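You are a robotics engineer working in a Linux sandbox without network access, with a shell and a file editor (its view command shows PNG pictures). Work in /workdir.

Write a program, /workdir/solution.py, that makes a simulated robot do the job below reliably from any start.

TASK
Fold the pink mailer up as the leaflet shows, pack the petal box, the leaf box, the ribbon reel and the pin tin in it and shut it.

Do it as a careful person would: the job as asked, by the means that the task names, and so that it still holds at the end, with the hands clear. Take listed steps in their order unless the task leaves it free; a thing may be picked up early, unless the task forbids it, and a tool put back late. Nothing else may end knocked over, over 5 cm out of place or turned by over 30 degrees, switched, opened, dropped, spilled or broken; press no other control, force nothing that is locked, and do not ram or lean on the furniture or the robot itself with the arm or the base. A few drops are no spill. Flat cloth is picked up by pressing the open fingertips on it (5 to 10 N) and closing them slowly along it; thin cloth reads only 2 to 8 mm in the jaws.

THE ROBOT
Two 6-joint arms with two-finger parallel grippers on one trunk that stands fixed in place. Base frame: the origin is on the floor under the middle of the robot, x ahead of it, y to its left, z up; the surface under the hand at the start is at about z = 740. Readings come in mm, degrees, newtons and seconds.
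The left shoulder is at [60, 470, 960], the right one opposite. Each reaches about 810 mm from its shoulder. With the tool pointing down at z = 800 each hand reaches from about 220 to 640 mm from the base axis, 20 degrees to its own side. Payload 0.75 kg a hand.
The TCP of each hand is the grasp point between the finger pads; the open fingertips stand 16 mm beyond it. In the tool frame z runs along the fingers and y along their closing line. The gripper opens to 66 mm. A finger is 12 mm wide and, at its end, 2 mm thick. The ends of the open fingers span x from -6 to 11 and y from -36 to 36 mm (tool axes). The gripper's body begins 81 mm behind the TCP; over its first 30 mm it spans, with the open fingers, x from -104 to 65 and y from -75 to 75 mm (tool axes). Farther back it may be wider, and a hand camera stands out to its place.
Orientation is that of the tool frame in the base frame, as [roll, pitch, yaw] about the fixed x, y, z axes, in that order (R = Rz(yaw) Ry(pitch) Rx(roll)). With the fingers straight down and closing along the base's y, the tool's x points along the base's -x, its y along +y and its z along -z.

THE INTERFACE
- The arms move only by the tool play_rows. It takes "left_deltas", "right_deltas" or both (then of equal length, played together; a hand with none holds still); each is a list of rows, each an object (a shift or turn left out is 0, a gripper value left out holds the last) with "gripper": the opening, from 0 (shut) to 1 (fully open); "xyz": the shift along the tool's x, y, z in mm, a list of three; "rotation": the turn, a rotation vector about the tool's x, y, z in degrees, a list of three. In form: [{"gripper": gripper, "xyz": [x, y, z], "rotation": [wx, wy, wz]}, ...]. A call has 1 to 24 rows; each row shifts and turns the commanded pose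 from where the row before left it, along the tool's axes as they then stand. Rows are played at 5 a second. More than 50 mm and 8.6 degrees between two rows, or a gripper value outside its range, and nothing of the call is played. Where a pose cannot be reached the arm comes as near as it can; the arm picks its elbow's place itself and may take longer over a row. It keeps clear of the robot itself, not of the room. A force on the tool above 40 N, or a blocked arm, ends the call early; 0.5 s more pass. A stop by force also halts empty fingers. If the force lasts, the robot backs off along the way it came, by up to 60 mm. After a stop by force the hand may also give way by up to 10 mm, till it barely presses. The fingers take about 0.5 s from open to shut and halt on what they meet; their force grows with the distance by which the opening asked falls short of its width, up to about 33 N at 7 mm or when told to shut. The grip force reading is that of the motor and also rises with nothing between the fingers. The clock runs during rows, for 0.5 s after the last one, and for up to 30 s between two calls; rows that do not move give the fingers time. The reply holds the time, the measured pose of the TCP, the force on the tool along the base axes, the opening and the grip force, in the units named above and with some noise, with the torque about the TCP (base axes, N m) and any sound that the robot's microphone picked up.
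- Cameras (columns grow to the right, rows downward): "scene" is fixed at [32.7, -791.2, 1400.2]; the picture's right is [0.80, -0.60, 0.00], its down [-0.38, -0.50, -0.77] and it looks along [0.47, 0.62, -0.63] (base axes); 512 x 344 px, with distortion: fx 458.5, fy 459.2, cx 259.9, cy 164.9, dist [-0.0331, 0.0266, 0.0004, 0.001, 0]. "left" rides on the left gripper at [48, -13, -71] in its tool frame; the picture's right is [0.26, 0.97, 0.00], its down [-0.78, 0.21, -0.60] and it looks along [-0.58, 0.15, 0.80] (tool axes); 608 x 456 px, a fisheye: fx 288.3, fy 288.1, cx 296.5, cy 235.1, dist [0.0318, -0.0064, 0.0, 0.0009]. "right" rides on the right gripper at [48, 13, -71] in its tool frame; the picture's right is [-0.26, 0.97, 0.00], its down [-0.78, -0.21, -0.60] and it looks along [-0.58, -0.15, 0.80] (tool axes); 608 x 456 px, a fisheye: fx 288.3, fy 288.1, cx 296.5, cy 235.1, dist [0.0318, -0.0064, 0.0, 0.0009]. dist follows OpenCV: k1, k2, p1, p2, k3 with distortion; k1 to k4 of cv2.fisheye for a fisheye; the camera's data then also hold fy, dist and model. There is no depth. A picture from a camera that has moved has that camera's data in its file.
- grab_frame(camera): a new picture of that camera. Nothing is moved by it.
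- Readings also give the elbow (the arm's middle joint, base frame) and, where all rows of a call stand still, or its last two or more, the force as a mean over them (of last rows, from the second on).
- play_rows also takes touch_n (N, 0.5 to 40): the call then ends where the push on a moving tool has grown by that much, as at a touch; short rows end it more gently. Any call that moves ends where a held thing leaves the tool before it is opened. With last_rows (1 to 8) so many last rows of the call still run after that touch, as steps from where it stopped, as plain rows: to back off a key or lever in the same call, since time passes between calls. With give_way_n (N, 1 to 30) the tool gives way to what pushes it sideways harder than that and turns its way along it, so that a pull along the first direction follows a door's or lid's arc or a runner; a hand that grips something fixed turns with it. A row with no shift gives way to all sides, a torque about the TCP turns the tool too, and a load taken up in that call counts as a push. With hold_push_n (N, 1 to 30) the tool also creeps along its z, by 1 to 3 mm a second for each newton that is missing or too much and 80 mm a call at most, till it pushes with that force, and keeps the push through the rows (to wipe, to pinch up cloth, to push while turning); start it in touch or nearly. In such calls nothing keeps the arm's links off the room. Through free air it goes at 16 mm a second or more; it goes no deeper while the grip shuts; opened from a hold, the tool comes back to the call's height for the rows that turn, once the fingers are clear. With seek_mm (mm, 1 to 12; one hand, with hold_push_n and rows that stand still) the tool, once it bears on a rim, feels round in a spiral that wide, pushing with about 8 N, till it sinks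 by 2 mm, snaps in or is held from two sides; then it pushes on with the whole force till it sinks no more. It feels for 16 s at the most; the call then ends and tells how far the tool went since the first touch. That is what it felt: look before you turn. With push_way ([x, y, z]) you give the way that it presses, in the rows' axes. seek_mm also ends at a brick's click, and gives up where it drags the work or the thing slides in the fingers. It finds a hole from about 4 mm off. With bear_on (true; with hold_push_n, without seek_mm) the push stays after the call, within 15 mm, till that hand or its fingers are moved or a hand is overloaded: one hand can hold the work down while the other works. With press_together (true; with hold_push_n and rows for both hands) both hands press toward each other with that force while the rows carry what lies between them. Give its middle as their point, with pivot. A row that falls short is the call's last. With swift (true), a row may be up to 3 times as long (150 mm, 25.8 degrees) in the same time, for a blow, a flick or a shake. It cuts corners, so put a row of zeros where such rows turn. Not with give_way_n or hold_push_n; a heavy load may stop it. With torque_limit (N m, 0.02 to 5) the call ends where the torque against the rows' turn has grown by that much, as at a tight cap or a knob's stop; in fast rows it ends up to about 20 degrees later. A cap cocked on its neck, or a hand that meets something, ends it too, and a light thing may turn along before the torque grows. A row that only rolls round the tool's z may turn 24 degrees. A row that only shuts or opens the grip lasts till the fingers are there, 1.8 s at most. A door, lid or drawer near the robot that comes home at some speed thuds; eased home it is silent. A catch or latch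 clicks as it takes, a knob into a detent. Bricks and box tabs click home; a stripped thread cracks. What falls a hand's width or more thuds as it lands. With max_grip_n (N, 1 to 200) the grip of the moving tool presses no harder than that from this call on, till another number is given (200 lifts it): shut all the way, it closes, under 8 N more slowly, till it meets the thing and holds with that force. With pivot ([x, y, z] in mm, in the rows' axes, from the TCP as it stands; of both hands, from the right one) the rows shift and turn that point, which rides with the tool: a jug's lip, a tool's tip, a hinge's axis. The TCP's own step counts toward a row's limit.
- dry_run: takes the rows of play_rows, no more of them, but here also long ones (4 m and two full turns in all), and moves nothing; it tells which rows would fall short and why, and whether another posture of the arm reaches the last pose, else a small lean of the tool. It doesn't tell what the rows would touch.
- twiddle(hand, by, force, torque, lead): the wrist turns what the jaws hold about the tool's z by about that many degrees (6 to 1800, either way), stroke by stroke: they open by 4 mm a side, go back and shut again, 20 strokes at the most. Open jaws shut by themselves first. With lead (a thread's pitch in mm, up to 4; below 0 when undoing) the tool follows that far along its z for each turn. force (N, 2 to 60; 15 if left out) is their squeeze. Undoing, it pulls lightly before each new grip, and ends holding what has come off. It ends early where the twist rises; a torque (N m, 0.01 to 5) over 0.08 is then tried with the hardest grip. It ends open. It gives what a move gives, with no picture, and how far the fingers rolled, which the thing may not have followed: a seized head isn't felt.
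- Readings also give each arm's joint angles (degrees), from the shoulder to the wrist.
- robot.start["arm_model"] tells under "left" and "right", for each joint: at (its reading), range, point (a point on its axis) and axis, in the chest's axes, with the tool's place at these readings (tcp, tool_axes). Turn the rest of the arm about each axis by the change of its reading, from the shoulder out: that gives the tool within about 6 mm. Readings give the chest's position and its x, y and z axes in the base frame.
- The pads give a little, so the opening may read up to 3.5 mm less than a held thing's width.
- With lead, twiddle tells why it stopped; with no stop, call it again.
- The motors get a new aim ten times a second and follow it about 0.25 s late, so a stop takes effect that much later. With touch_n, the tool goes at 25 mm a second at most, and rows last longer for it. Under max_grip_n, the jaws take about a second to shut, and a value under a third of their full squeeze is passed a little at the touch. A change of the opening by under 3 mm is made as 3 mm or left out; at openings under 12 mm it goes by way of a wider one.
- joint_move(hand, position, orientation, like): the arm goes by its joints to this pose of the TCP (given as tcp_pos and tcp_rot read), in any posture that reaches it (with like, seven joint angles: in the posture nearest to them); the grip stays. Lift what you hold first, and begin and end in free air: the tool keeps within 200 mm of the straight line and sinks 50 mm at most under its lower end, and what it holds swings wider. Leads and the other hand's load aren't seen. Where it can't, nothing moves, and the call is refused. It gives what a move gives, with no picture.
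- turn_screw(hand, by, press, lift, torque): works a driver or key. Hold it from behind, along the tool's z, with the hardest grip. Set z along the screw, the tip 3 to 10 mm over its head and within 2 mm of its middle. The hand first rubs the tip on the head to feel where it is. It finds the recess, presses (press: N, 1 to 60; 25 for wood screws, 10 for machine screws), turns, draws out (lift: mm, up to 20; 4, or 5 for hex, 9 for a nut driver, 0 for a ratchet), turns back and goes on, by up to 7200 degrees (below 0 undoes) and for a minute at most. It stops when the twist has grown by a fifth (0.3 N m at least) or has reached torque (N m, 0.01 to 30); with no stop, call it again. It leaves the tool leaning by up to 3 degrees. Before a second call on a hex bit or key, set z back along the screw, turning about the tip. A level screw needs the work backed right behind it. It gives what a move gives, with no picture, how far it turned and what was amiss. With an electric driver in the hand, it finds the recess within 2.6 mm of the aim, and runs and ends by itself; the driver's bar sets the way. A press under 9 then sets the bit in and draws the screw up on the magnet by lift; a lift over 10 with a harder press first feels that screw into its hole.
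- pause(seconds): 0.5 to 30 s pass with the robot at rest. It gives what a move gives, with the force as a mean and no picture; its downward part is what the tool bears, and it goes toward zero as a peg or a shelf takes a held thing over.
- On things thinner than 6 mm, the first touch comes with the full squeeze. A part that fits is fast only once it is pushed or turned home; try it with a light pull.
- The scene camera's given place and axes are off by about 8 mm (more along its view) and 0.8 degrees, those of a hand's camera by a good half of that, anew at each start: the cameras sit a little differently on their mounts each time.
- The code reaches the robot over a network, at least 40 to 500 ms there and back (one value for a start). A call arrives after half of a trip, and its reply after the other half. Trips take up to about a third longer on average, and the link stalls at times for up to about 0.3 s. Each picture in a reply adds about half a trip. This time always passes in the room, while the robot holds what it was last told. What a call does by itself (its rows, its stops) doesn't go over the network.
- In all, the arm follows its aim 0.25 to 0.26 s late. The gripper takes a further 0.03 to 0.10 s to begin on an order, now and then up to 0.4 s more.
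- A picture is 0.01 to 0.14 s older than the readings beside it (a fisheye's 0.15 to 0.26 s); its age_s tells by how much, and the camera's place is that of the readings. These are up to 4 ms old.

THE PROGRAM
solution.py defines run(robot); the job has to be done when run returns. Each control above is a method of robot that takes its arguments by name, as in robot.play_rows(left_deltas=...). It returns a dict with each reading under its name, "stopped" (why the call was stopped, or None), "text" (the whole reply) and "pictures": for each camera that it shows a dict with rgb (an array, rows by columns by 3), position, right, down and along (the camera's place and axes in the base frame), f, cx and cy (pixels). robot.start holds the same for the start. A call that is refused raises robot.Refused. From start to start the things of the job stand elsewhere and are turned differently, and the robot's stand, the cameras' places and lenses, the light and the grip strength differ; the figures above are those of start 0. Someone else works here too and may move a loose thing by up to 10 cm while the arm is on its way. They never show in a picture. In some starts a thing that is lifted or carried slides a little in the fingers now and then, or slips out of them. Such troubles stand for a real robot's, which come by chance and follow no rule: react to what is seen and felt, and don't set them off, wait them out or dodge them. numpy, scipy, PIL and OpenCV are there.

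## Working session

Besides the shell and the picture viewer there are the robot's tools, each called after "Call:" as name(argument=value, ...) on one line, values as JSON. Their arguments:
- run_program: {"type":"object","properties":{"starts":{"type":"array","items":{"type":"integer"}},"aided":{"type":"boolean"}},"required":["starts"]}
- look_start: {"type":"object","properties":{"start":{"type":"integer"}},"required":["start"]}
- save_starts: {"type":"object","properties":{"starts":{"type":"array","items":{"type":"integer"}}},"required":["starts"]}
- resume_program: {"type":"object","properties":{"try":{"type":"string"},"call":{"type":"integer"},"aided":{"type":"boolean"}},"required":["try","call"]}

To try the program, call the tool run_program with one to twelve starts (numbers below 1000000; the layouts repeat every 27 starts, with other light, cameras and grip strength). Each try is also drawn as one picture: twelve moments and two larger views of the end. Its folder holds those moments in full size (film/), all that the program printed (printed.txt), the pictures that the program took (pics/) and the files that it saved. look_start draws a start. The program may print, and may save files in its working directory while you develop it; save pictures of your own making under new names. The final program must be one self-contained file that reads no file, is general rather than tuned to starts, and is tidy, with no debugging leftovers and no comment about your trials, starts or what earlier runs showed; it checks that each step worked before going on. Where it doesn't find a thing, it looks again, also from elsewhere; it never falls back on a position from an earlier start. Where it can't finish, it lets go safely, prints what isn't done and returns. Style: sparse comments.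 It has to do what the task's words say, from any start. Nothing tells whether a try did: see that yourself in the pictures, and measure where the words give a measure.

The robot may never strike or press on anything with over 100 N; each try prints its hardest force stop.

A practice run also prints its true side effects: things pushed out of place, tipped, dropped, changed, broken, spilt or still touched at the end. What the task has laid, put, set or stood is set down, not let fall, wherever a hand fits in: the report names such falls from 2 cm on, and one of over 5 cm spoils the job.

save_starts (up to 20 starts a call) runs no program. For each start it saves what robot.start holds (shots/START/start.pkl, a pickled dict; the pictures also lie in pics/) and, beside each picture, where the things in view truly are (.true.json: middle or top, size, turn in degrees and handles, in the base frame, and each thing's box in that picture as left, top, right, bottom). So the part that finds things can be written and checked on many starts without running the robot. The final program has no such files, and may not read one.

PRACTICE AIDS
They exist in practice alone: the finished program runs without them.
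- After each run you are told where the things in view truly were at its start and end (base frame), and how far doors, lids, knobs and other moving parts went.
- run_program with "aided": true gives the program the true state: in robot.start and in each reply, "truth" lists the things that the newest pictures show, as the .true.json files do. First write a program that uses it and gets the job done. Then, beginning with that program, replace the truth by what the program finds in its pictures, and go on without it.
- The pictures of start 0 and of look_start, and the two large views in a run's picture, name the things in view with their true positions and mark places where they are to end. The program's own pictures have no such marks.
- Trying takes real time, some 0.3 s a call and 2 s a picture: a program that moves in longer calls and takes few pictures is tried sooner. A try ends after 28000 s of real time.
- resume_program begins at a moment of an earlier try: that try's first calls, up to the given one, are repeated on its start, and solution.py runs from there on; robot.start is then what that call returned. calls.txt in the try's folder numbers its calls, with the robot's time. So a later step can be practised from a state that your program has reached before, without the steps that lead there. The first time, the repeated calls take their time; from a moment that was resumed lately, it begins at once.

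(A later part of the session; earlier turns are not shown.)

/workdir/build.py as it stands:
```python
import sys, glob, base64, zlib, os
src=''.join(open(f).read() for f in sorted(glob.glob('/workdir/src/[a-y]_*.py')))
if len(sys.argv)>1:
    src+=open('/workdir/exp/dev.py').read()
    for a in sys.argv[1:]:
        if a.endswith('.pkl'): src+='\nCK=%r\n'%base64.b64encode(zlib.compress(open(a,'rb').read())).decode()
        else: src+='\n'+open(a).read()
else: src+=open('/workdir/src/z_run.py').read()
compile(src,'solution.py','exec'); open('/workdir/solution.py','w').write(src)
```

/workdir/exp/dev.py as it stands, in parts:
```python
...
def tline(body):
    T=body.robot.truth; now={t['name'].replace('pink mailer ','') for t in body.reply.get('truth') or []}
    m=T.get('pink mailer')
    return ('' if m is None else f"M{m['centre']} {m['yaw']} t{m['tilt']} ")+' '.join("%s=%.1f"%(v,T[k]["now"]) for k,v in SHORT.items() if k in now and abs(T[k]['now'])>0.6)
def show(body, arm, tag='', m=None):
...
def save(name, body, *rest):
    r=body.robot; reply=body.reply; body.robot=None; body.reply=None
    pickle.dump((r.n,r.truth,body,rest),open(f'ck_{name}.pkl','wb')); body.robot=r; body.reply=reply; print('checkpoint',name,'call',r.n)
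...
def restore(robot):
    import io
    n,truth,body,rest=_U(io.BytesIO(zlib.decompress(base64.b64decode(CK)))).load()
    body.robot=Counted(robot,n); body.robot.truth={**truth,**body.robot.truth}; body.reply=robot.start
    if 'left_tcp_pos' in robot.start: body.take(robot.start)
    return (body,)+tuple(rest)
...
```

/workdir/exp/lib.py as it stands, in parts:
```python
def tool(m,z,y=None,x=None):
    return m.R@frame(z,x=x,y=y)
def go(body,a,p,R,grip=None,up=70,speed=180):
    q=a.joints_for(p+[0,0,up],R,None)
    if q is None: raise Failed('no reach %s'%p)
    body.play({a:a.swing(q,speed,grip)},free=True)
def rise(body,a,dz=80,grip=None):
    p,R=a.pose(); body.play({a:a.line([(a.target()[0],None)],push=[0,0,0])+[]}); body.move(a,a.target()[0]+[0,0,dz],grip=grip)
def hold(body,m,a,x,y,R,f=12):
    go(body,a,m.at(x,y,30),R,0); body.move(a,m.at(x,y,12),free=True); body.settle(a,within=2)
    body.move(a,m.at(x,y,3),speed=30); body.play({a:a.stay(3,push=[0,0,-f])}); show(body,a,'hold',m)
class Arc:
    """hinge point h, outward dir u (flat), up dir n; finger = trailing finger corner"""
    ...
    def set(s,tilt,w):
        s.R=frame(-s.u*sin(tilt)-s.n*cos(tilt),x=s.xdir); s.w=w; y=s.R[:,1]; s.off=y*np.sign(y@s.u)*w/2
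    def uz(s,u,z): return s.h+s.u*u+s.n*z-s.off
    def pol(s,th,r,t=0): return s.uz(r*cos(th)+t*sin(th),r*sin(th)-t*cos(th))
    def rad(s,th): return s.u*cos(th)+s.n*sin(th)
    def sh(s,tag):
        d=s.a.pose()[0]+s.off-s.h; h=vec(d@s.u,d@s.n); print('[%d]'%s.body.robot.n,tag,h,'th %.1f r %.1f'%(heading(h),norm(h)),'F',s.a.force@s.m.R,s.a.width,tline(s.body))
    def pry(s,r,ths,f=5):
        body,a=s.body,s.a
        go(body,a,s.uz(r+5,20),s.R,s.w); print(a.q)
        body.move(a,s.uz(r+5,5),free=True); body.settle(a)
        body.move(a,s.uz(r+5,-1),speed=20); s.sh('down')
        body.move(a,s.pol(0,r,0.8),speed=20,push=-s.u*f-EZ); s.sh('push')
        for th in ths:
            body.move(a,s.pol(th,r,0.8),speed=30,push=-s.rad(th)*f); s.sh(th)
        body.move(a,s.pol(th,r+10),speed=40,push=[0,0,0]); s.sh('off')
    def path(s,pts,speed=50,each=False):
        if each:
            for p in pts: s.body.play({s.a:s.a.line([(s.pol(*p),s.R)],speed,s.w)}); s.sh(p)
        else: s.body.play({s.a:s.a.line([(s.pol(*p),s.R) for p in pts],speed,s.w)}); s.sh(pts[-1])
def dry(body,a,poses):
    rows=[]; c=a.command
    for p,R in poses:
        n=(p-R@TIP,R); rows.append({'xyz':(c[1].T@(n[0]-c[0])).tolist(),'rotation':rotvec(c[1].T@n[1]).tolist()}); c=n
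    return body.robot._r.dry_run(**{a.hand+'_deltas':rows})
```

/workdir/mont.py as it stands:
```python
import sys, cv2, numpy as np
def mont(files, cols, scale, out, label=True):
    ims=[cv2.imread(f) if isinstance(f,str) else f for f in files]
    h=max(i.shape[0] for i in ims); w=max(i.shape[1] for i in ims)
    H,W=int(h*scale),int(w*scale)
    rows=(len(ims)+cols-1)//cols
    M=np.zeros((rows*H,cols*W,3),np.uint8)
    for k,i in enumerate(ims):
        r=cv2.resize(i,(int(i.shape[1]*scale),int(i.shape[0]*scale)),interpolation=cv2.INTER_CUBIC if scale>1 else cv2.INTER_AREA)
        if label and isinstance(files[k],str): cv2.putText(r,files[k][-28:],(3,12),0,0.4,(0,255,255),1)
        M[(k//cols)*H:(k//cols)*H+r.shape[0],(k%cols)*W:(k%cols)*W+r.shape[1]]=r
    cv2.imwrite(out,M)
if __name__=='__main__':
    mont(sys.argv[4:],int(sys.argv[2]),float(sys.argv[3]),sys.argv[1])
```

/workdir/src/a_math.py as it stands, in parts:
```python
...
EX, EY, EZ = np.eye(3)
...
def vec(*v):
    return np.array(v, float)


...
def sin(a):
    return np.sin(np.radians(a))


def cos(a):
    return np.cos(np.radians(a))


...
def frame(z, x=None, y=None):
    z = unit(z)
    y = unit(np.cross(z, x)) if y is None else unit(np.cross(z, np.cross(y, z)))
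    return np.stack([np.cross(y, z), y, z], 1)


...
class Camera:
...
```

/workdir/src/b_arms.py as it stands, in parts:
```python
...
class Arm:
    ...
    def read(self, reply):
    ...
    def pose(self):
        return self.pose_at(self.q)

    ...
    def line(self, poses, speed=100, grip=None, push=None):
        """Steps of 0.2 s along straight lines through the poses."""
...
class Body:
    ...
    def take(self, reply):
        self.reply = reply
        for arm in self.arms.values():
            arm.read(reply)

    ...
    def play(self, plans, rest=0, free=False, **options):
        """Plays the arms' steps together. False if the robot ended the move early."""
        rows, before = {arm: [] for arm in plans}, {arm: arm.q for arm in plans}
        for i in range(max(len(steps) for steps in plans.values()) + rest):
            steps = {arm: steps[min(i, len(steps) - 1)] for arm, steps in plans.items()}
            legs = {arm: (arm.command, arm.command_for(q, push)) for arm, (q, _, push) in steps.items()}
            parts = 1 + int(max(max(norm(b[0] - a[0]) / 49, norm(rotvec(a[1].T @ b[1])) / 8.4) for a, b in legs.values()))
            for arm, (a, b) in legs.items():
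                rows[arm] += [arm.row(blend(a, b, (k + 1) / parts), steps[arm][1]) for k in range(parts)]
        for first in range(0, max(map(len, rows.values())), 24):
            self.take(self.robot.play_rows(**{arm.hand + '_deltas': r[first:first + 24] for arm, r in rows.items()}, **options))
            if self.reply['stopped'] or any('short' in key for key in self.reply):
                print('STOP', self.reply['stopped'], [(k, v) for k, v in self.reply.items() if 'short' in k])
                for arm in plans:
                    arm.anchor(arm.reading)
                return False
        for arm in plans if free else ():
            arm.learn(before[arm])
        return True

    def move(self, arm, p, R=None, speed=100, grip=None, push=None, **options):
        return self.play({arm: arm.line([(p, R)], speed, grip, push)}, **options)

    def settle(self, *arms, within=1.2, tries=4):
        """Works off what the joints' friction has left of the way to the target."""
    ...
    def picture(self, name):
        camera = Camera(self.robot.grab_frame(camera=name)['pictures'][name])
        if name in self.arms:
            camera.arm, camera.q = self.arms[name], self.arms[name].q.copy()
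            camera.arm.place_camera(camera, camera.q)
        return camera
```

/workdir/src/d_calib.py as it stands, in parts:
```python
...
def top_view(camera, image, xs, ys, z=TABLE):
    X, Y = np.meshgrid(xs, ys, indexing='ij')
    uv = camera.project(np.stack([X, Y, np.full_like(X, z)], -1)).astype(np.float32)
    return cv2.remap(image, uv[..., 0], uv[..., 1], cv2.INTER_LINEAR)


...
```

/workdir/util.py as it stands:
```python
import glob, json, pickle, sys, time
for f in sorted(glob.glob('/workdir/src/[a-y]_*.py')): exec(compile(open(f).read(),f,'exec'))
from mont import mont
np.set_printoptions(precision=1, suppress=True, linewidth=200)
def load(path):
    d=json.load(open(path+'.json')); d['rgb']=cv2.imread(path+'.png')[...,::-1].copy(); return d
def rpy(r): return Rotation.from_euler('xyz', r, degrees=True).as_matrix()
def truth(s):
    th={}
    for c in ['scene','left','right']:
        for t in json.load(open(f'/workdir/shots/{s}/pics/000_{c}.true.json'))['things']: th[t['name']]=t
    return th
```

View /workdir/v/a.png

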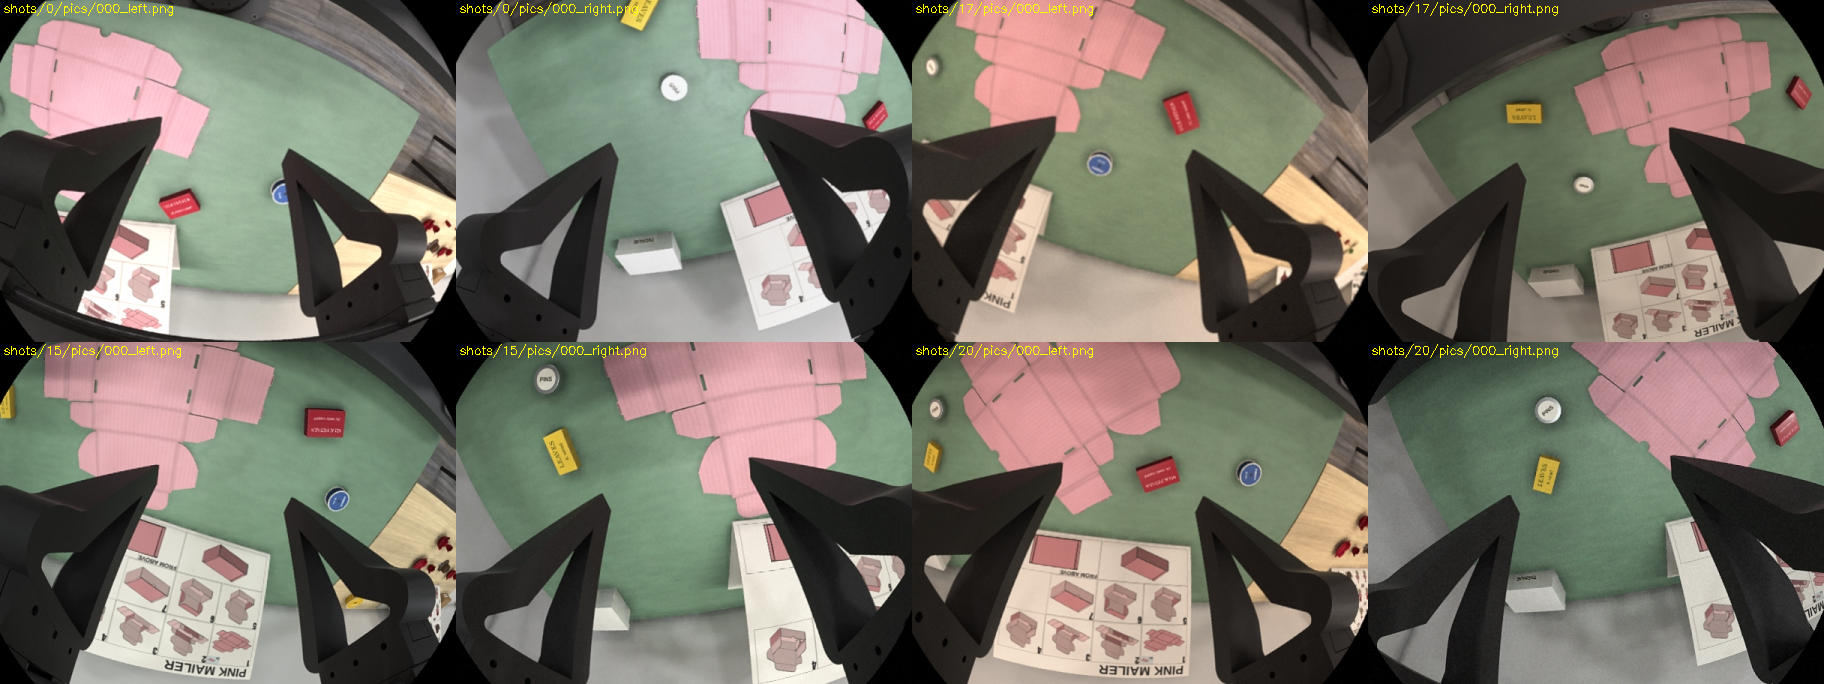

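```bash
cd /workdir; python3 - <<'E'
s=open('src/b_arms.py').read()
s=s.replace("any('short' in key for key in self.reply)","any('out of reach' in key for key in self.reply)").replace("if 'short' in k","if 'out of reach' in k")
open('src/b_arms.py','w').write(s)
E
cat > exp/e6.py <<'E'
def run(robot):
    body,m=restore(robot); L,R=body.left,body.right
    body.picture('scene')
    for name,z,x in (('vert fish->robot',[0,0,-1],[-1,0,0]),('vert fish->side',[0,0,-1],[0,-1,0]),('side18 fish->robot',[0,sin(18),-cos(18)],[-1,0,0]),('side35 fish->robot',[0,sin(35),-cos(35)],[-1,0,0]),
        ('front8',[sin(8),0,-cos(8)],[0,-1,0]),('front18',[sin(18),0,-cos(18)],[0,-1,0]),('front35',[sin(35),0,-cos(35)],[0,-1,0]),('diag18',[.23,.23,-1],[1,-1,0]),('away20',[-sin(20),0,-cos(20)],[-1,0,0])):
        T=frame(z,x=x); out=[]
        for y,h in ((0,742),(-150,742),(0,790)):
            xs=np.arange(380,145,-10.)[:23]
            r=dry(body,R,[(vec(380,y,900),T)]+[(vec(x,y,h),T) for x in xs]); t=r['text']
            out.append('all' if 'every' in t else (int(xs[int(t.split('row ')[1].split(',')[0].split(' ')[0])-2]),t.split(': ')[2][:22]))
        print(name,out)
    hold(body,m,L,-30,35,tool(m,[0.55,0,-1],x=[0,-1,0]),18)
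    A=Arc(body,R,m,(77.3,172,1.5),(1,0,0),18,30,(0,-1,0))
    A.pry(43.8,(10,20,35,50)); body.picture('right')
    A.path([(30,56),(10,52)]); A.set(30,30); A.path([(8,50),(14,38)])
    A.path([(30,36),(50,35),(70,35)]); A.path([(45,35)]); 
    A.path([(70,35),(90,35)]); A.path([(80,35),(70,35),(60,35)],each=True)
    A.path([(90,35),(115,35)]); body.picture('right'); A.path([(90,35),(72,35)])
    for s in (2,20): body.take(body.robot.pause(seconds=s)); A.sh('pause')
    rise(body,R); save('wing',body,m)
E
python3 build.py exp/lib.py exp/e6.py runs/008_start17/ck_cal.pkl
```

```text
(no output)
```

Call:
resume_program(try="runs/008_start17", call=36, aided=true)

```text
start 17: the program ran to its end; ended at 147 s after 61 calls; force stops 0; side effects: kit box is still touched; picture: runs/014_start17/film.png
truly, at the start (base frame, mm): pink mailer middle [313.0, 48.0, 741.0], turned -88.0 degrees; petal box middle [377.0, 341.0, 749.0], turned -130.0 degrees; pink mailer inside top [317.0, 48.0, 743.0], turned -88.0 degrees; leaf box middle [284.0, -254.0, 748.0], turned -111.0 degrees; ribbon reel middle [543.0, 245.0, 749.0], turned -92.0 degrees; pin tin middle [466.0, -199.0, 748.0], turned -123.0 degrees; pink mailer left inner wall middle [307.0, 222.0, 741.0], turned to 0.0 degrees (shut 90.0, open 0.0); pink mailer left wall top middle [308.0, 193.0, 741.0], turned to 0.0 degrees (shut 90.0, open 0.0); pink mailer left outer wall middle [309.0, 163.0, 741.0], turned to -0.0 degrees (shut 90.0, open 0.0); pink mailer left back ear middle [389.0, 160.0, 741.0], turned to 0.0 degrees (shut 90.0, open 0.0); pink mailer right wall top middle [318.0, -96.0, 741.0], turned to 0.0 degrees (shut 90.0, open 0.0); pink mailer right inner wall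 middle [319.0, -126.0, 741.0], turned to 0.0 degrees (shut 90.0, open 0.0); pink mailer right front ear middle [237.0, -63.0, 741.0], turned to -0.0 degrees (shut 90.0, open 0.0); pink mailer right outer wall middle [317.0, -67.0, 741.0], turned to -0.0 degrees (shut 90.0, open 0.0); pink mailer left front ear middle [230.0, 154.0, 741.0], turned to -0.0 degrees (shut 90.0, open 0.0); pink mailer left lid wing middle [471.0, 150.0, 741.0], turned to 0.0 degrees (shut 90.0, open 0.0)
truly, at the end (base frame, mm): pink mailer middle [314.0, 46.0, 741.0], turned -88.0 degrees; petal box middle [377.0, 341.0, 749.0], turned -130.0 degrees; pink mailer inside top [318.0, 46.0, 743.0], turned -88.0 degrees; leaf box middle [284.0, -254.0, 748.0], turned -111.0 degrees; ribbon reel middle [543.0, 245.0, 749.0], turned -92.0 degrees; pin tin middle [466.0, -199.0, 748.0], turned -123.0 degrees; pink mailer back wall middle [395.0, 49.0, 741.0], turned to 0.0 degrees (shut 90.0, open 0.0); pink mailer left back ear middle [390.0, 158.0, 742.0], turned to 0.0 degrees (shut 90.0, open 0.0); pink mailer left outer wall middle [310.0, 161.0, 742.0], turned to 0.0 degrees (shut 90.0, open 0.0); pink mailer left wall top middle [309.0, 191.0, 742.0], turned to -0.0 degrees (shut 90.0, open 0.0); pink mailer front wall middle [234.0, 44.0, 742.0], turned to 0.0 degrees (shut 90.0, open 0.0); pink mailer lid middle [475.0, 52.0, 741.0], turned to -0.0 degrees (shut 90.0, open 0.0); pink mailer right lid wing middle [479.0, -44.0, 741.0], turned to -0.0 degrees (shut 90.0, open 0.0); pink mailer left front ear middle [231.0, 152.0, 742.0], turned to 0.0 degrees (shut 90.0, open 0.0); pink mailer left lid wing middle [473.0, 148.0, 742.0], turned to 0.0 degrees (shut 90.0, open 0.0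); pink mailer left inner wall middle [308.0, 220.0, 742.0], turned to -0.0 degrees (shut 90.0, open 0.0)
truly, parts that move: pink mailer left inner wall turns from 90 (shut) to 0 (open) degrees: 0 at the start, 0 to 0 on the way, -0 at the end; pink mailer left wall top turns from 90 (shut) to 0 (open) degrees: 0 at the start, 0 to 0 on the way, -0 at the end; pink mailer left outer wall turns from 90 (shut) to 0 (open) degrees: -0 at the start, -0 to -0 on the way, 0 at the end; pink mailer left back ear turns from 90 (shut) to 0 (open) degrees: 0 at the start, 0 to 0 on the way, 0 at the end; pink mailer right wall top turns from 90 (shut) to 0 (open) degrees: 0 at the start, 0 to 0 on the way, 0 at the end; pink mailer right inner wall turns from 90 (shut) to 0 (open) degrees: 0 at the start, 0 to 0 on the way, 0 at the end; pink mailer right front ear turns from 90 (shut) to 0 (open) degrees: -0 at the start, -0 to -0 on the way, -0 at the end; pink mailer right outer wall turns from 90 (shut) to 0 (open) degrees: -0 at the start, -0 to -0 on the way, -0 at the end
 [(260, 'the arm would meet the'), (260, 'the arm would meet the'), (240, 'the arm would meet the')]
front18 [(280, 'the arm would meet the'), (280, 'the arm would meet the'), (250, 'the arm would meet the')]
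front35 [(300, 'the arm would meet the'), (300, 'the arm would meet the'), (290, 'the arm would meet the')]
diag18 [(260, 'the arm would meet the'), (260, 'the arm would meet the'), (250, 'the arm would meet the')]
away20 [(160, 'the arm is stretched; '), (170, 'the arm would meet the'), (160, 'the arm is stretched; ')]
[41] hold l p [-28.2  34.4   4.5] e [ 1.8 -0.6  1.5] F [-1.2 -1.5 23. ] w 0.0 | M[314.0, 46.0, 741.0] -88.0 t0 
[39.9 48.2 56.4 12.3 64.2 29.3]
[48] down [45.8  2.9] th 3.6 r 45.9 F [ 2.2 -2.4  2. ] 30.0 M[314.0, 46.0, 741.0] -88.0 t0 
[49] push [15.1  5. ] th 18.2 r 15.9 F [ 1.8 -2.3  1.2] 30.0 M[314.0, 46.0, 741.0] -88.0 t0 
[50] 10 [13.2 14.1] th 47.0 r 19.3 F [-3.9  5.2 -4.1] 30.0 M[314.0, 46.0, 741.0] -88.0 t0 
[51] 20 [15.4 15.2] th 44.6 r 21.6 F [ 0.1  0.7 -3.1] 30.0 M[314.0, 46.0, 741.0] -88.0 t0 
[52] 35 [14.  26.3] th 61.9 r 29.8 F [-2.3  3.6 -3.4] 30.0 M[314.0, 46.0, 741.0] -88.0 t0 
[53] 50 [12.2 30.4] th 68.1 r 32.8 F [ 7.3 -7.2  1.3] 30.0 M[314.0, 46.0, 741.0] -88.0 t0 
[54] off [35.9 40.1] th 48.2 r 53.8 F [-5.9  7.9 -4. ] 30.0 M[314.0, 46.0, 741.0] -88.0 t0 
[56] (10, 52) [51.5 11.6] th 12.7 r 52.8 F [-0.7  1.1  1.6] 30.0 M[314.0, 46.0, 741.0] -88.0 t0 
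[57] (14, 38) [36.8 10.7] th 16.1 r 38.3 F [ 4.8 -6.   1.8] 30.0 M[314.0, 46.0, 741.0] -88.0 t0 
[58] (70, 35) [13.5 33.2] th 67.9 r 35.8 F [ 6.6 -7.2  1.5] 30.0 M[314.0, 46.0, 741.0] -88.0 t0 
[59] (45, 35) [26.2 23.5] th 42.0 r 35.2 F [-6.9  9.2 -3.7] 30.0 M[314.0, 46.0, 741.0] -88.0 t0 
[60] (90, 35) [ 1.  35.1] th 88.4 r 35.2 F [ 5.7 -7.7  1.1] 30.0 M[314.0, 46.0, 741.0] -88.0 t0 
[61] (80, 35) [ 6.4 33.5] th 79.2 r 34.2 F [-7.5  9.3 -4.2] 30.0 M[314.0, 46.0, 741.0] -88.0 t0 
[62] (70, 35) [11.8 32.1] th 69.8 r 34.2 F [-6.2  6.9 -3. ] 30.0 M[314.0, 46.0, 741.0] -88.0 t0 
[63] (60, 35) [18.2 30.1] th 58.8 r 35.2 F [-6.4  9.  -3.9] 30.0 M[314.0, 46.0, 741.0] -88.0 t0 
[64] (115, 35) [-13.9  31.7] th 113.7 r 34.6 F [ 7.9 -8.3  2.2] 30.0 M[314.0, 46.0, 741.0] -88.0 t0 
[66] (72, 35) [11.  32.8] th 71.5 r 34.6 F [-8.3  9.1 -2.1] 30.0 M[314.0, 46.0, 741.0] -88.0 t0 
[67] pause [11.1 33.4] th 71.6 r 35.2 F [-7.1  8.1 -2.5] 30.0 M[314.0, 46.0, 741.0] -88.0 t0 
[68] pause [12. 36.] th 71.6 r 37.9 F [-3.8  4.7 -1.8] 30.0 M[314.0, 46.0, 741.0] -88.0 t0 
checkpoint wing call 70
```

```bash
cd /workdir; head -5 runs/014_start17/printed.txt | sed "s/'the arm would meet the'/body/g"; python3 - <<'E'
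s=open('exp/lib.py').read()
s=s.replace("body.move(a,s.uz(r+5,-1),speed=20); s.sh('down')","body.move(a,s.uz(r+5,-1),speed=20,push=-3*EZ); s.sh('down')")
open('exp/lib.py','w').write(s)
s=open('exp/e6.py').read()
i=s.index("    for name,z,x in"); j=s.index("    hold(body")
open('exp/e6.py','w').write(s[:i]+s[j:])
s=open('exp/dev.py').read()
s=s.replace('''('' if m is None else f"M{m['centre']} {m['yaw']} t{m['tilt']} ")''','''('' if m is None else "M%.0f,%.0f,%.0f %.0f t%.0f "%(*m['centre'],m['yaw'],m['tilt']))''')
open('exp/dev.py','w').write(s)
E
python3 build.py exp/lib.py exp/e6.py runs/008_start17/ck_cal.pkl
```

```text
vert fish->robot [(230, body), (230, body), (180, body)]
vert fish->side [(250, body), (250, body), (230, body)]
side18 fish->robot [(230, body), (230, body), (200, body)]
side35 fish->robot [(230, body), (230, body), (200, body)]
front8 [(260, body), (260, body), (240, body)]
```

Call:
resume_program(try="runs/008_start17", call=36, aided=true)

```text
start 17: the program ran to its end; ended at 138 s after 31 calls; force stops 0; side effects: kit box is still touched; picture: runs/015_start17/film.png
truly, at the start (base frame, mm): pink mailer middle [313.0, 48.0, 741.0], turned -88.0 degrees; petal box middle [377.0, 341.0, 749.0], turned -130.0 degrees; pink mailer inside top [317.0, 48.0, 743.0], turned -88.0 degrees; leaf box middle [284.0, -254.0, 748.0], turned -111.0 degrees; ribbon reel middle [543.0, 245.0, 749.0], turned -92.0 degrees; pin tin middle [466.0, -199.0, 748.0], turned -123.0 degrees; pink mailer left inner wall middle [307.0, 222.0, 741.0], turned to 0.0 degrees (shut 90.0, open 0.0); pink mailer left wall top middle [308.0, 193.0, 741.0], turned to 0.0 degrees (shut 90.0, open 0.0); pink mailer left outer wall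 middle [309.0, 163.0, 741.0], turned to -0.0 degrees (shut 90.0, open 0.0); pink mailer left back ear middle [389.0, 160.0, 741.0], turned to 0.0 degrees (shut 90.0, open 0.0); pink mailer right wall top middle [318.0, -96.0, 741.0], turned to 0.0 degrees (shut 90.0, open 0.0); pink mailer right inner wall middle [319.0, -126.0, 741.0], turned to 0.0 degrees (shut 90.0, open 0.0); pink mailer right front ear middle [237.0, -63.0, 741.0], turned to -0.0 degrees (shut 90.0, open 0.0); pink mailer right outer wall middle [317.0, -67.0, 741.0], turned to -0.0 degrees (shut 90.0, open 0.0); pink mailer left front ear middle [230.0, 154.0, 741.0], turned to -0.0 degrees (shut 90.0, open 0.0); pink mailer left lid wing middle [471.0, 150.0, 741.0], turned to 0.0 degrees (shut 90.0, open 0.0)
truly, at the end (base frame, mm): pink mailer middle [316.0, 46.0, 741.0], turned -87.0 degrees; petal box middle [377.0, 341.0, 749.0], turned -130.0 degrees; pink mailer inside top [320.0, 46.0, 743.0], turned -87.0 degrees; leaf box middle [284.0, -254.0, 748.0], turned -111.0 degrees; ribbon reel middle [543.0, 245.0, 749.0], turned -92.0 degrees; pin tin middle [466.0, -199.0, 748.0], turned -123.0 degrees; pink mailer back wall middle [397.0, 51.0, 742.0], turned to 0.0 degrees (shut 90.0, open 0.0); pink mailer left back ear middle [389.0, 159.0, 742.0], turned to 0.0 degrees (shut 90.0, open 0.0); pink mailer left outer wall middle [309.0, 161.0, 742.0], turned to 0.0 degrees (shut 90.0, open 0.0); pink mailer left wall top middle [308.0, 191.0, 742.0], turned to -0.0 degrees (shut 90.0, open 0.0); pink mailer front wall middle [235.0, 42.0, 742.0], turned to 0.0 degrees (shut 90.0, open 0.0); pink mailer lid middle [476.0, 55.0, 742.0], turned to -0.0 degrees (shut 90.0, open 0.0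); pink mailer right lid wing middle [482.0, -41.0, 742.0], turned to -0.0 degrees (shut 90.0, open 0.0); pink mailer left lid wing middle [472.0, 151.0, 742.0], turned to 0.0 degrees (shut 90.0, open 0.0); pink mailer left front ear middle [230.0, 150.0, 742.0], turned to 0.0 degrees (shut 90.0, open 0.0); pink mailer left inner wall middle [306.0, 220.0, 742.0], turned to -0.0 degrees (shut 90.0, open 0.0)
truly, parts that move: pink mailer left inner wall turns from 90 (shut) to 0 (open) degrees: 0 at the start, 0 to 0 on the way, -0 at the end; pink mailer left wall top turns from 90 (shut) to 0 (open) degrees: 0 at the start, 0 to 0 on the way, -0 at the end; pink mailer left outer wall turns from 90 (shut) to 0 (open) degrees: -0 at the start, -0 to -0 on the way, 0 at the end; pink mailer left back ear turns from 90 (shut) to 0 (open) degrees: 0 at the start, 0 to 0 on the way, 0 at the end; pink mailer right wall top turns from 90 (shut) to 0 (open) degrees: 0 at the start, 0 to 0 on the way, 0 at the end; pink mailer right inner wall turns from 90 (shut) to 0 (open) degrees: 0 at the start, 0 to 0 on the way, 0 at the end; pink mailer right front ear turns from 90 (shut) to 0 (open) degrees: -0 at the start, -0 to -0 on the way, -0 at the end; pink mailer right outer wall turns from 90 (shut) to 0 (open) degrees: -0 at the start, -0 to -0 on the way, -0 at the end
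[41] hold l p [-28.3  35.1   4.5] e [1.7 0.1 1.5] F [ 1.5 -1.9 20. ] w 0.0 | M315,46,741 -88 t0 
[39.8 48.1 56.4 12.3 64.3 29. ]
[45] down [49.7  0.3] th 0.4 r 49.7 F [ 0.8 -0.   6.5] 30.0 M315,46,741 -88 t0 
[46] push [42.6  1.2] th 1.6 r 42.6 F [13.1 -5.7  3.6] 31.1 M315,46,741 -87 t0 
[47] 10 [41.6  6.6] th 9.0 r 42.2 F [ 3.7  7.6 -4.5] 31.2 M315,46,741 -87 t0 Rw=7.1
[48] 20 [11.4 17.1] th 56.2 r 20.6 F [-2.7  3.2 -3.9] 30.0 M316,46,741 -87 t0 
[49] 35 [12.2 24.5] th 63.6 r 27.4 F [-2.   1.8 -2.4] 30.0 M316,46,741 -87 t0 
[50] 50 [12.5 30.3] th 67.5 r 32.8 F [ 8.1 -8.9  0.5] 30.0 M316,46,741 -87 t0 
[51] off [34.3 40.5] th 49.8 r 53.1 F [-8.6 11.2 -3.3] 30.0 M316,46,741 -87 t0 
[53] (10, 52) [50.7 11.7] th 13.0 r 52.0 F [-1.3  0.5  2.1] 30.0 M316,46,741 -87 t0 
[54] (14, 38) [38.6  9. ] th 13.2 r 39.6 F [ 6.4 -7.1  2. ] 30.0 M316,46,741 -87 t0 
[55] (70, 35) [13.8 31.8] th 66.6 r 34.7 F [ 6.8 -7.3  1.9] 30.0 M316,46,741 -87 t0 
[56] (45, 35) [25.3 25.1] th 44.8 r 35.7 F [-7.7  9.  -2.9] 30.0 M316,46,741 -87 t0 
[57] (90, 35) [ 0.6 36.3] th 89.1 r 36.3 F [ 7.3 -7.7  2.1] 30.0 M316,46,741 -87 t0 
[58] (80, 35) [ 6.5 33.6] th 79.0 r 34.2 F [-7.8  8.9 -3.3] 30.0 M316,46,741 -87 t0 
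[59] (70, 35) [12.3 31.7] th 68.8 r 34.0 F [-7.7  9.2 -4. ] 30.0 M316,46,741 -87 t0 
[60] (60, 35) [18.5 29.3] th 57.8 r 34.6 F [-4.6  5.6 -3.7] 30.0 M316,46,741 -87 t0 
[61] (115, 35) [-14.8  32.6] th 114.4 r 35.8 F [ 7.5 -9.   1.8] 30.0 M316,46,741 -87 t0 
[63] (72, 35) [11.7 31.6] th 69.7 r 33.7 F [-7.2  9.1 -3. ] 30.0 M316,46,741 -87 t0 
[64] pause [12. 32.] th 69.4 r 34.2 F [-6.7  8.8 -1.9] 30.0 M316,46,741 -87 t0 
[65] pause [13.  35.6] th 69.9 r 37.9 F [-1.4  0.9 -1.4] 30.0 M316,46,741 -87 t0 
checkpoint wing call 67
```

```bash
cd /workdir; cat > exp/e7.py <<'E'
def run(robot):
    body,m=restore(robot); L,R=body.left,body.right
    body.picture('scene')
    hold(body,m,L,-50,150,tool(m,[0.55,0,-1],x=[0,-1,0]),15)
    first=True
    for tilt,f in ((18,3),(8,3),(8,6),(2,4),(18,8)):
        A=Arc(body,R,m,(77.3,172,1.5),(1,0,0),tilt,max(30,66*(tilt<10)),(0,-1,0)); s=A; a=R; r=43.8
        if tilt<5: A.set(6,66)
        if first: go(body,a,s.uz(r+5,20),s.R,s.w)
        first=False
        body.move(a,s.uz(r+4,12),s.R,grip=s.w,push=[0,0,0]); body.move(a,s.uz(r+4,5),free=True); body.settle(a)
        def rep(tag):
            d=a.pose()[0]+s.off-s.h; h=vec(d@s.u,d@s.n); th=body.robot.truth['right lid wing']['now']
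            print(' %s:[th%.1f r%.1f t%.1f Fz%.1f]'%(tag,th,h@[cos(th),sin(th)],h@[-sin(th),cos(th)],a.force[2]),end='')
        print('\ntilt',tilt,'f',f,end='')
        body.move(a,s.uz(r+4,-2),speed=20,push=-2*EZ); rep('down')
        body.move(a,s.uz(r-1,-2.5),speed=20,push=-s.u*f-1.5*EZ); rep('push')
        for th in (4,8,12,16):
            body.move(a,s.pol(th,r-1,0.8),speed=30,push=-s.rad(th)*f); rep(th)
        if tilt==18 and f==8:
            for th in (20,25,30,40,50): body.move(a,s.pol(th,r-1,0.8),speed=30,push=-s.rad(th)*f); rep(th)
        body.move(a,s.pol(th,r+10),speed=40,push=[0,0,0]); rep('off')
    print(tline(body))
E
python3 build.py exp/lib.py exp/e7.py runs/008_start17/ck_cal.pkl
```

```text
(no output)
```

Call:
resume_program(try="runs/008_start17", call=36, aided=true)

```text
start 17: the program crashed; ended at 105 s after 28 calls; force stops 0; side effects: kit box lid is still touched; picture: runs/016_start17/film.png
truly, at the start (base frame, mm): pink mailer middle [313.0, 48.0, 741.0], turned -88.0 degrees; petal box middle [377.0, 341.0, 749.0], turned -130.0 degrees; pink mailer inside top [317.0, 48.0, 743.0], turned -88.0 degrees; leaf box middle [284.0, -254.0, 748.0], turned -111.0 degrees; ribbon reel middle [543.0, 245.0, 749.0], turned -92.0 degrees; pin tin middle [466.0, -199.0, 748.0], turned -123.0 degrees; pink mailer left inner wall middle [307.0, 222.0, 741.0], turned to 0.0 degrees (shut 90.0, open 0.0); pink mailer left wall top middle [308.0, 193.0, 741.0], turned to 0.0 degrees (shut 90.0, open 0.0); pink mailer left outer wall middle [309.0, 163.0, 741.0], turned to -0.0 degrees (shut 90.0, open 0.0); pink mailer left back ear middle [389.0, 160.0, 741.0], turned to 0.0 degrees (shut 90.0, open 0.0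); pink mailer right wall top middle [318.0, -96.0, 741.0], turned to 0.0 degrees (shut 90.0, open 0.0); pink mailer right inner wall middle [319.0, -126.0, 741.0], turned to 0.0 degrees (shut 90.0, open 0.0); pink mailer right front ear middle [237.0, -63.0, 741.0], turned to -0.0 degrees (shut 90.0, open 0.0); pink mailer right outer wall middle [317.0, -67.0, 741.0], turned to -0.0 degrees (shut 90.0, open 0.0); pink mailer left front ear middle [230.0, 154.0, 741.0], turned to -0.0 degrees (shut 90.0, open 0.0); pink mailer left lid wing middle [471.0, 150.0, 741.0], turned to 0.0 degrees (shut 90.0, open 0.0)
truly, at the end (base frame, mm): pink mailer middle [313.0, 48.0, 742.0], turned -88.0 degrees; petal box middle [377.0, 341.0, 749.0], turned -130.0 degrees; pink mailer inside top [317.0, 48.0, 743.0], turned -88.0 degrees; ribbon reel middle [543.0, 245.0, 749.0], turned -92.0 degrees; pin tin middle [466.0, -199.0, 748.0], turned -123.0 degrees; pink mailer right lid wing middle [478.0, -43.0, 741.0], turned to 0.0 degrees (shut 90.0, open 0.0); pink mailer left lid wing middle [472.0, 150.0, 742.0], turned to 0.1 degrees (shut 90.0, open 0.0); pink mailer lid middle [474.0, 54.0, 741.0], turned to 0.0 degrees (shut 90.0, open 0.0); pink mailer left back ear middle [389.0, 160.0, 742.0], turned to 0.1 degrees (shut 90.0, open 0.0); pink mailer back wall middle [394.0, 51.0, 741.0], turned to -0.0 degrees (shut 90.0, open 0.0); pink mailer right back ear middle [397.0, -58.0, 742.0], turned to 0.0 degrees (shut 90.0, open 0.0); pink mailer tuck flap middle [549.0, 56.0, 742.0], turned to 0.0 degrees (shut 90.0, open 0.0); pink mailer left outer wall middle [310.0, 163.0, 742.0], turned to 0.0 degrees (shut 90.0, open 0.0); pink mailer right outer wall middle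 [317.0, -67.0, 742.0], turned to -0.0 degrees (shut 90.0, open 0.0); pink mailer left wall top middle [309.0, 193.0, 742.0], turned to -0.0 degrees (shut 90.0, open 0.0); pink mailer right wall top middle [318.0, -97.0, 742.0], turned to -0.0 degrees (shut 90.0, open 0.0)
truly, parts that move: pink mailer left inner wall turns from 90 (shut) to 0 (open) degrees: 0 at the start, 0 to 0 on the way, -0 at the end; pink mailer left wall top turns from 90 (shut) to 0 (open) degrees: 0 at the start, 0 to 0 on the way, -0 at the end; pink mailer left outer wall turns from 90 (shut) to 0 (open) degrees: -0 at the start, -0 to -0 on the way, 0 at the end; pink mailer left back ear turns from 90 (shut) to 0 (open) degrees: 0 at the start, 0 to 0.1 on the way, 0.1 at the end; pink mailer right wall top turns from 90 (shut) to 0 (open) degrees: 0 at the start, 0 to 0 on the way, -0 at the end; pink mailer right inner wall turns from 90 (shut) to 0 (open) degrees: 0 at the start, 0 to 0 on the way, 0 at the end; pink mailer right front ear turns from 90 (shut) to 0 (open) degrees: -0 at the start, -0 to -0 on the way, -0 at the end; pink mailer right outer wall turns from 90 (shut) to 0 (open) degrees: -0 at the start, -0 to -0 on the way, -0 at the end
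[43] hold l p [-50.6 152.5   4. ] e [-0.6  2.5  1. ] F [ 3.2 -0.2 20.3] w 0.0 | M313,48,742 -88 t0 

tilt 18 f 3 down:[th0.0 r49.8 t0.3 Fz14.7] push:[th0.0 r42.8 t0.6 Fz7.2] 4:[th0.9 r43.0 t0.7 Fz-4.7] 8:[th4.1 r42.9 t0.8 Fz-4.2] 12:[th6.5 r42.8 t0.8 Fz-4.3] 16:[th8.6 r42.9 t1.0 Fz-4.5] off:[th-0.0 r51.4 t14.7 Fz-3.4]
tilt 8 f 3 down:[th0.0 r46.5 t0.1 Fz7.3]Traceback (most recent call last):
  File "<frozen runpy>", line 203, in _run_module_as_main
  File "<frozen runpy>", line 88, in _run_code
  File "solution.py", line 771, in run
    body.move(a,s.uz(r-1,-2.5),speed=20,push=-s.u*f-1.5*EZ); rep('push')
    ~~~~~~~~~^^^^^^^^^^^^^^^^^^^^^^^^^^^^^^^^^^^^^^^^^^^^^^
  File "solution.py", line 374, in move
    return self.play({arm: arm.line([(p, R)], speed, grip, push)}, **options)
                           ~~~~~~~~^^^^^^^^^^^^^^^^^^^^^^^^^^^^^
  File "solution.py", line 303, in line
    raise Failed(f'the {self.hand} arm cannot reach {np.round(b[0])}')
<run_path>.Failed: the right arm cannot reach [489. -35. 744.]
```

```bash
cd /workdir; cat > t1.py <<'E'
from util import *
names=set()
for s in range(27):
    t=truth(s); names|=set(k for k in t if not k.startswith('pink'))
print(names)
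tiles=[]
for s in range(27):
    t=truth(s); m=t.get('pink mailer')
    lf=[v for k,v in t.items() if 'leaflet' in k or 'stand' in k]
    print(s,m['centre'][:2],m['yaw'],[(v['centre'][:2],v['yaw']) for v in lf],[ [int(c) for c in t[k]['centre'][:2]] if k in t else None for k in ('petal box','ribbon reel','leaf box','pin tin')])
    xs=np.arange(900,50,-4.); ys=np.arange(600,-600,-4.)
    ims=[top_view(c,c.rgb,xs,ys).astype(float) for c in [Camera(load(f'shots/{s}/pics/000_{n}')) for n in ('scene','left','right')]]
    st=np.stack(ims); im=st[st.sum(-1).argmax(0),np.arange(len(xs))[:,None],np.arange(len(ys))[None]].astype(np.uint8)[...,::-1].copy()
    for x in range(100,900,100): cv2.line(im,(0,(900-x)//4),(6,(900-x)//4),(0,255,255),1)
    cv2.line(im,(0,175),(300,175),(0,255,255),1); cv2.putText(im,str(s),(10,20),0,0.6,(0,255,255),2); tiles.append(im)
mont(tiles,6,1,'v/a.png')
E
python3 t1.py
```

```text
{'leaf box', 'pin tin', 'petal box', 'ribbon reel'}
0 [405.0, -123.0] -100.0 [] [[590, 69], [506, 258], [316, -396], [455, -381]]
1 [311.0, 99.0] -90.0 [] [[299, 422], [408, 320], [364, -193], [568, -139]]
2 [317.0, -47.0] -82.0 [] [[316, 302], [506, 164], [530, -306], [390, -415]]
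3 [263.0, -42.0] -91.0 [] [[358, 287], [308, 387], [390, -350], [467, -262]]
4 [359.0, -64.0] -59.0 [] [[284, 336], [473, 219], [486, -385], [340, -288]]
5 [351.0, -71.0] -78.0 [] [[391, 242], [530, 187], [382, -440], [530, -300]]
6 [375.0, 146.0] -94.0 [] [[492, 360], [671, 315], [373, -172], [545, -89]]
7 [287.0, -55.0] -89.0 [] [[381, 284], [294, 310], [482, -422], [405, -340]]
8 [327.0, 92.0] -95.0 [] [[394, 425], [276, 339], [285, -286], [360, -179]]
9 [364.0, 74.0] -69.0 [] [[534, 311], [369, 388], [593, -108], [274, -136]]
10 [356.0, -130.0] -94.0 [] [[360, 234], [462, 271], [579, -346], [452, -354]]
11 [250.0, 33.0] -108.0 [] [[353, 422], [383, 248], [375, -253], [270, -223]]
12 [265.0, 85.0] -102.0 [] [[495, 305], [381, 308], [331, -184], [314, -318]]
13 [370.0, 78.0] -111.0 [] [[589, 370], [586, 291], [332, -266], [564, -151]]
14 [329.0, 92.0] -51.0 [] [[572, 404], [318, 305], [523, -335], [398, -225]]
15 [304.0, -33.0] -86.0 [] [[293, 276], [421, 385], [377, -339], [266, -319]]
16 [370.0, 59.0] -99.0 [] [[288, 269], [537, 215], [409, -308], [531, -200]]
17 [313.0, 48.0] -88.0 [] [[377, 341], [543, 245], [284, -254], [466, -199]]
18 [309.0, 120.0] -111.0 [] [[520, 336], [369, 436], [422, -187], [512, -81]]
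19 [363.0, -73.0] -99.0 [] [[522, 129], [355, 196], [300, -395], [520, -291]]
20 [371.0, -45.0] 39.0 [] [[433, 196], [389, 376], [450, -308], [341, -269]]
21 [318.0, -50.0] -77.0 [] [[569, 237], [404, 220], [532, -206], [341, -343]]
22 [280.0, -1.0] -89.0 [] [[430, 217], [445, 336], [433, -229], [529, -285]]
23 [425.0, -104.0] -122.0 [] [[317, 144], [492, 142], [551, -435], [402, -341]]
24 [279.0, 13.0] -94.0 [] [[495, 202], [423, 351], [438, -245], [294, -299]]
25 [355.0, -49.0] -77.0 [] [[517, 253], [485, 168], [348, -378], [292, -270]]
26 [342.0, 70.0] -76.0 [] [[435, 311], [389, 420], [441, -219], [303, -183]]
```

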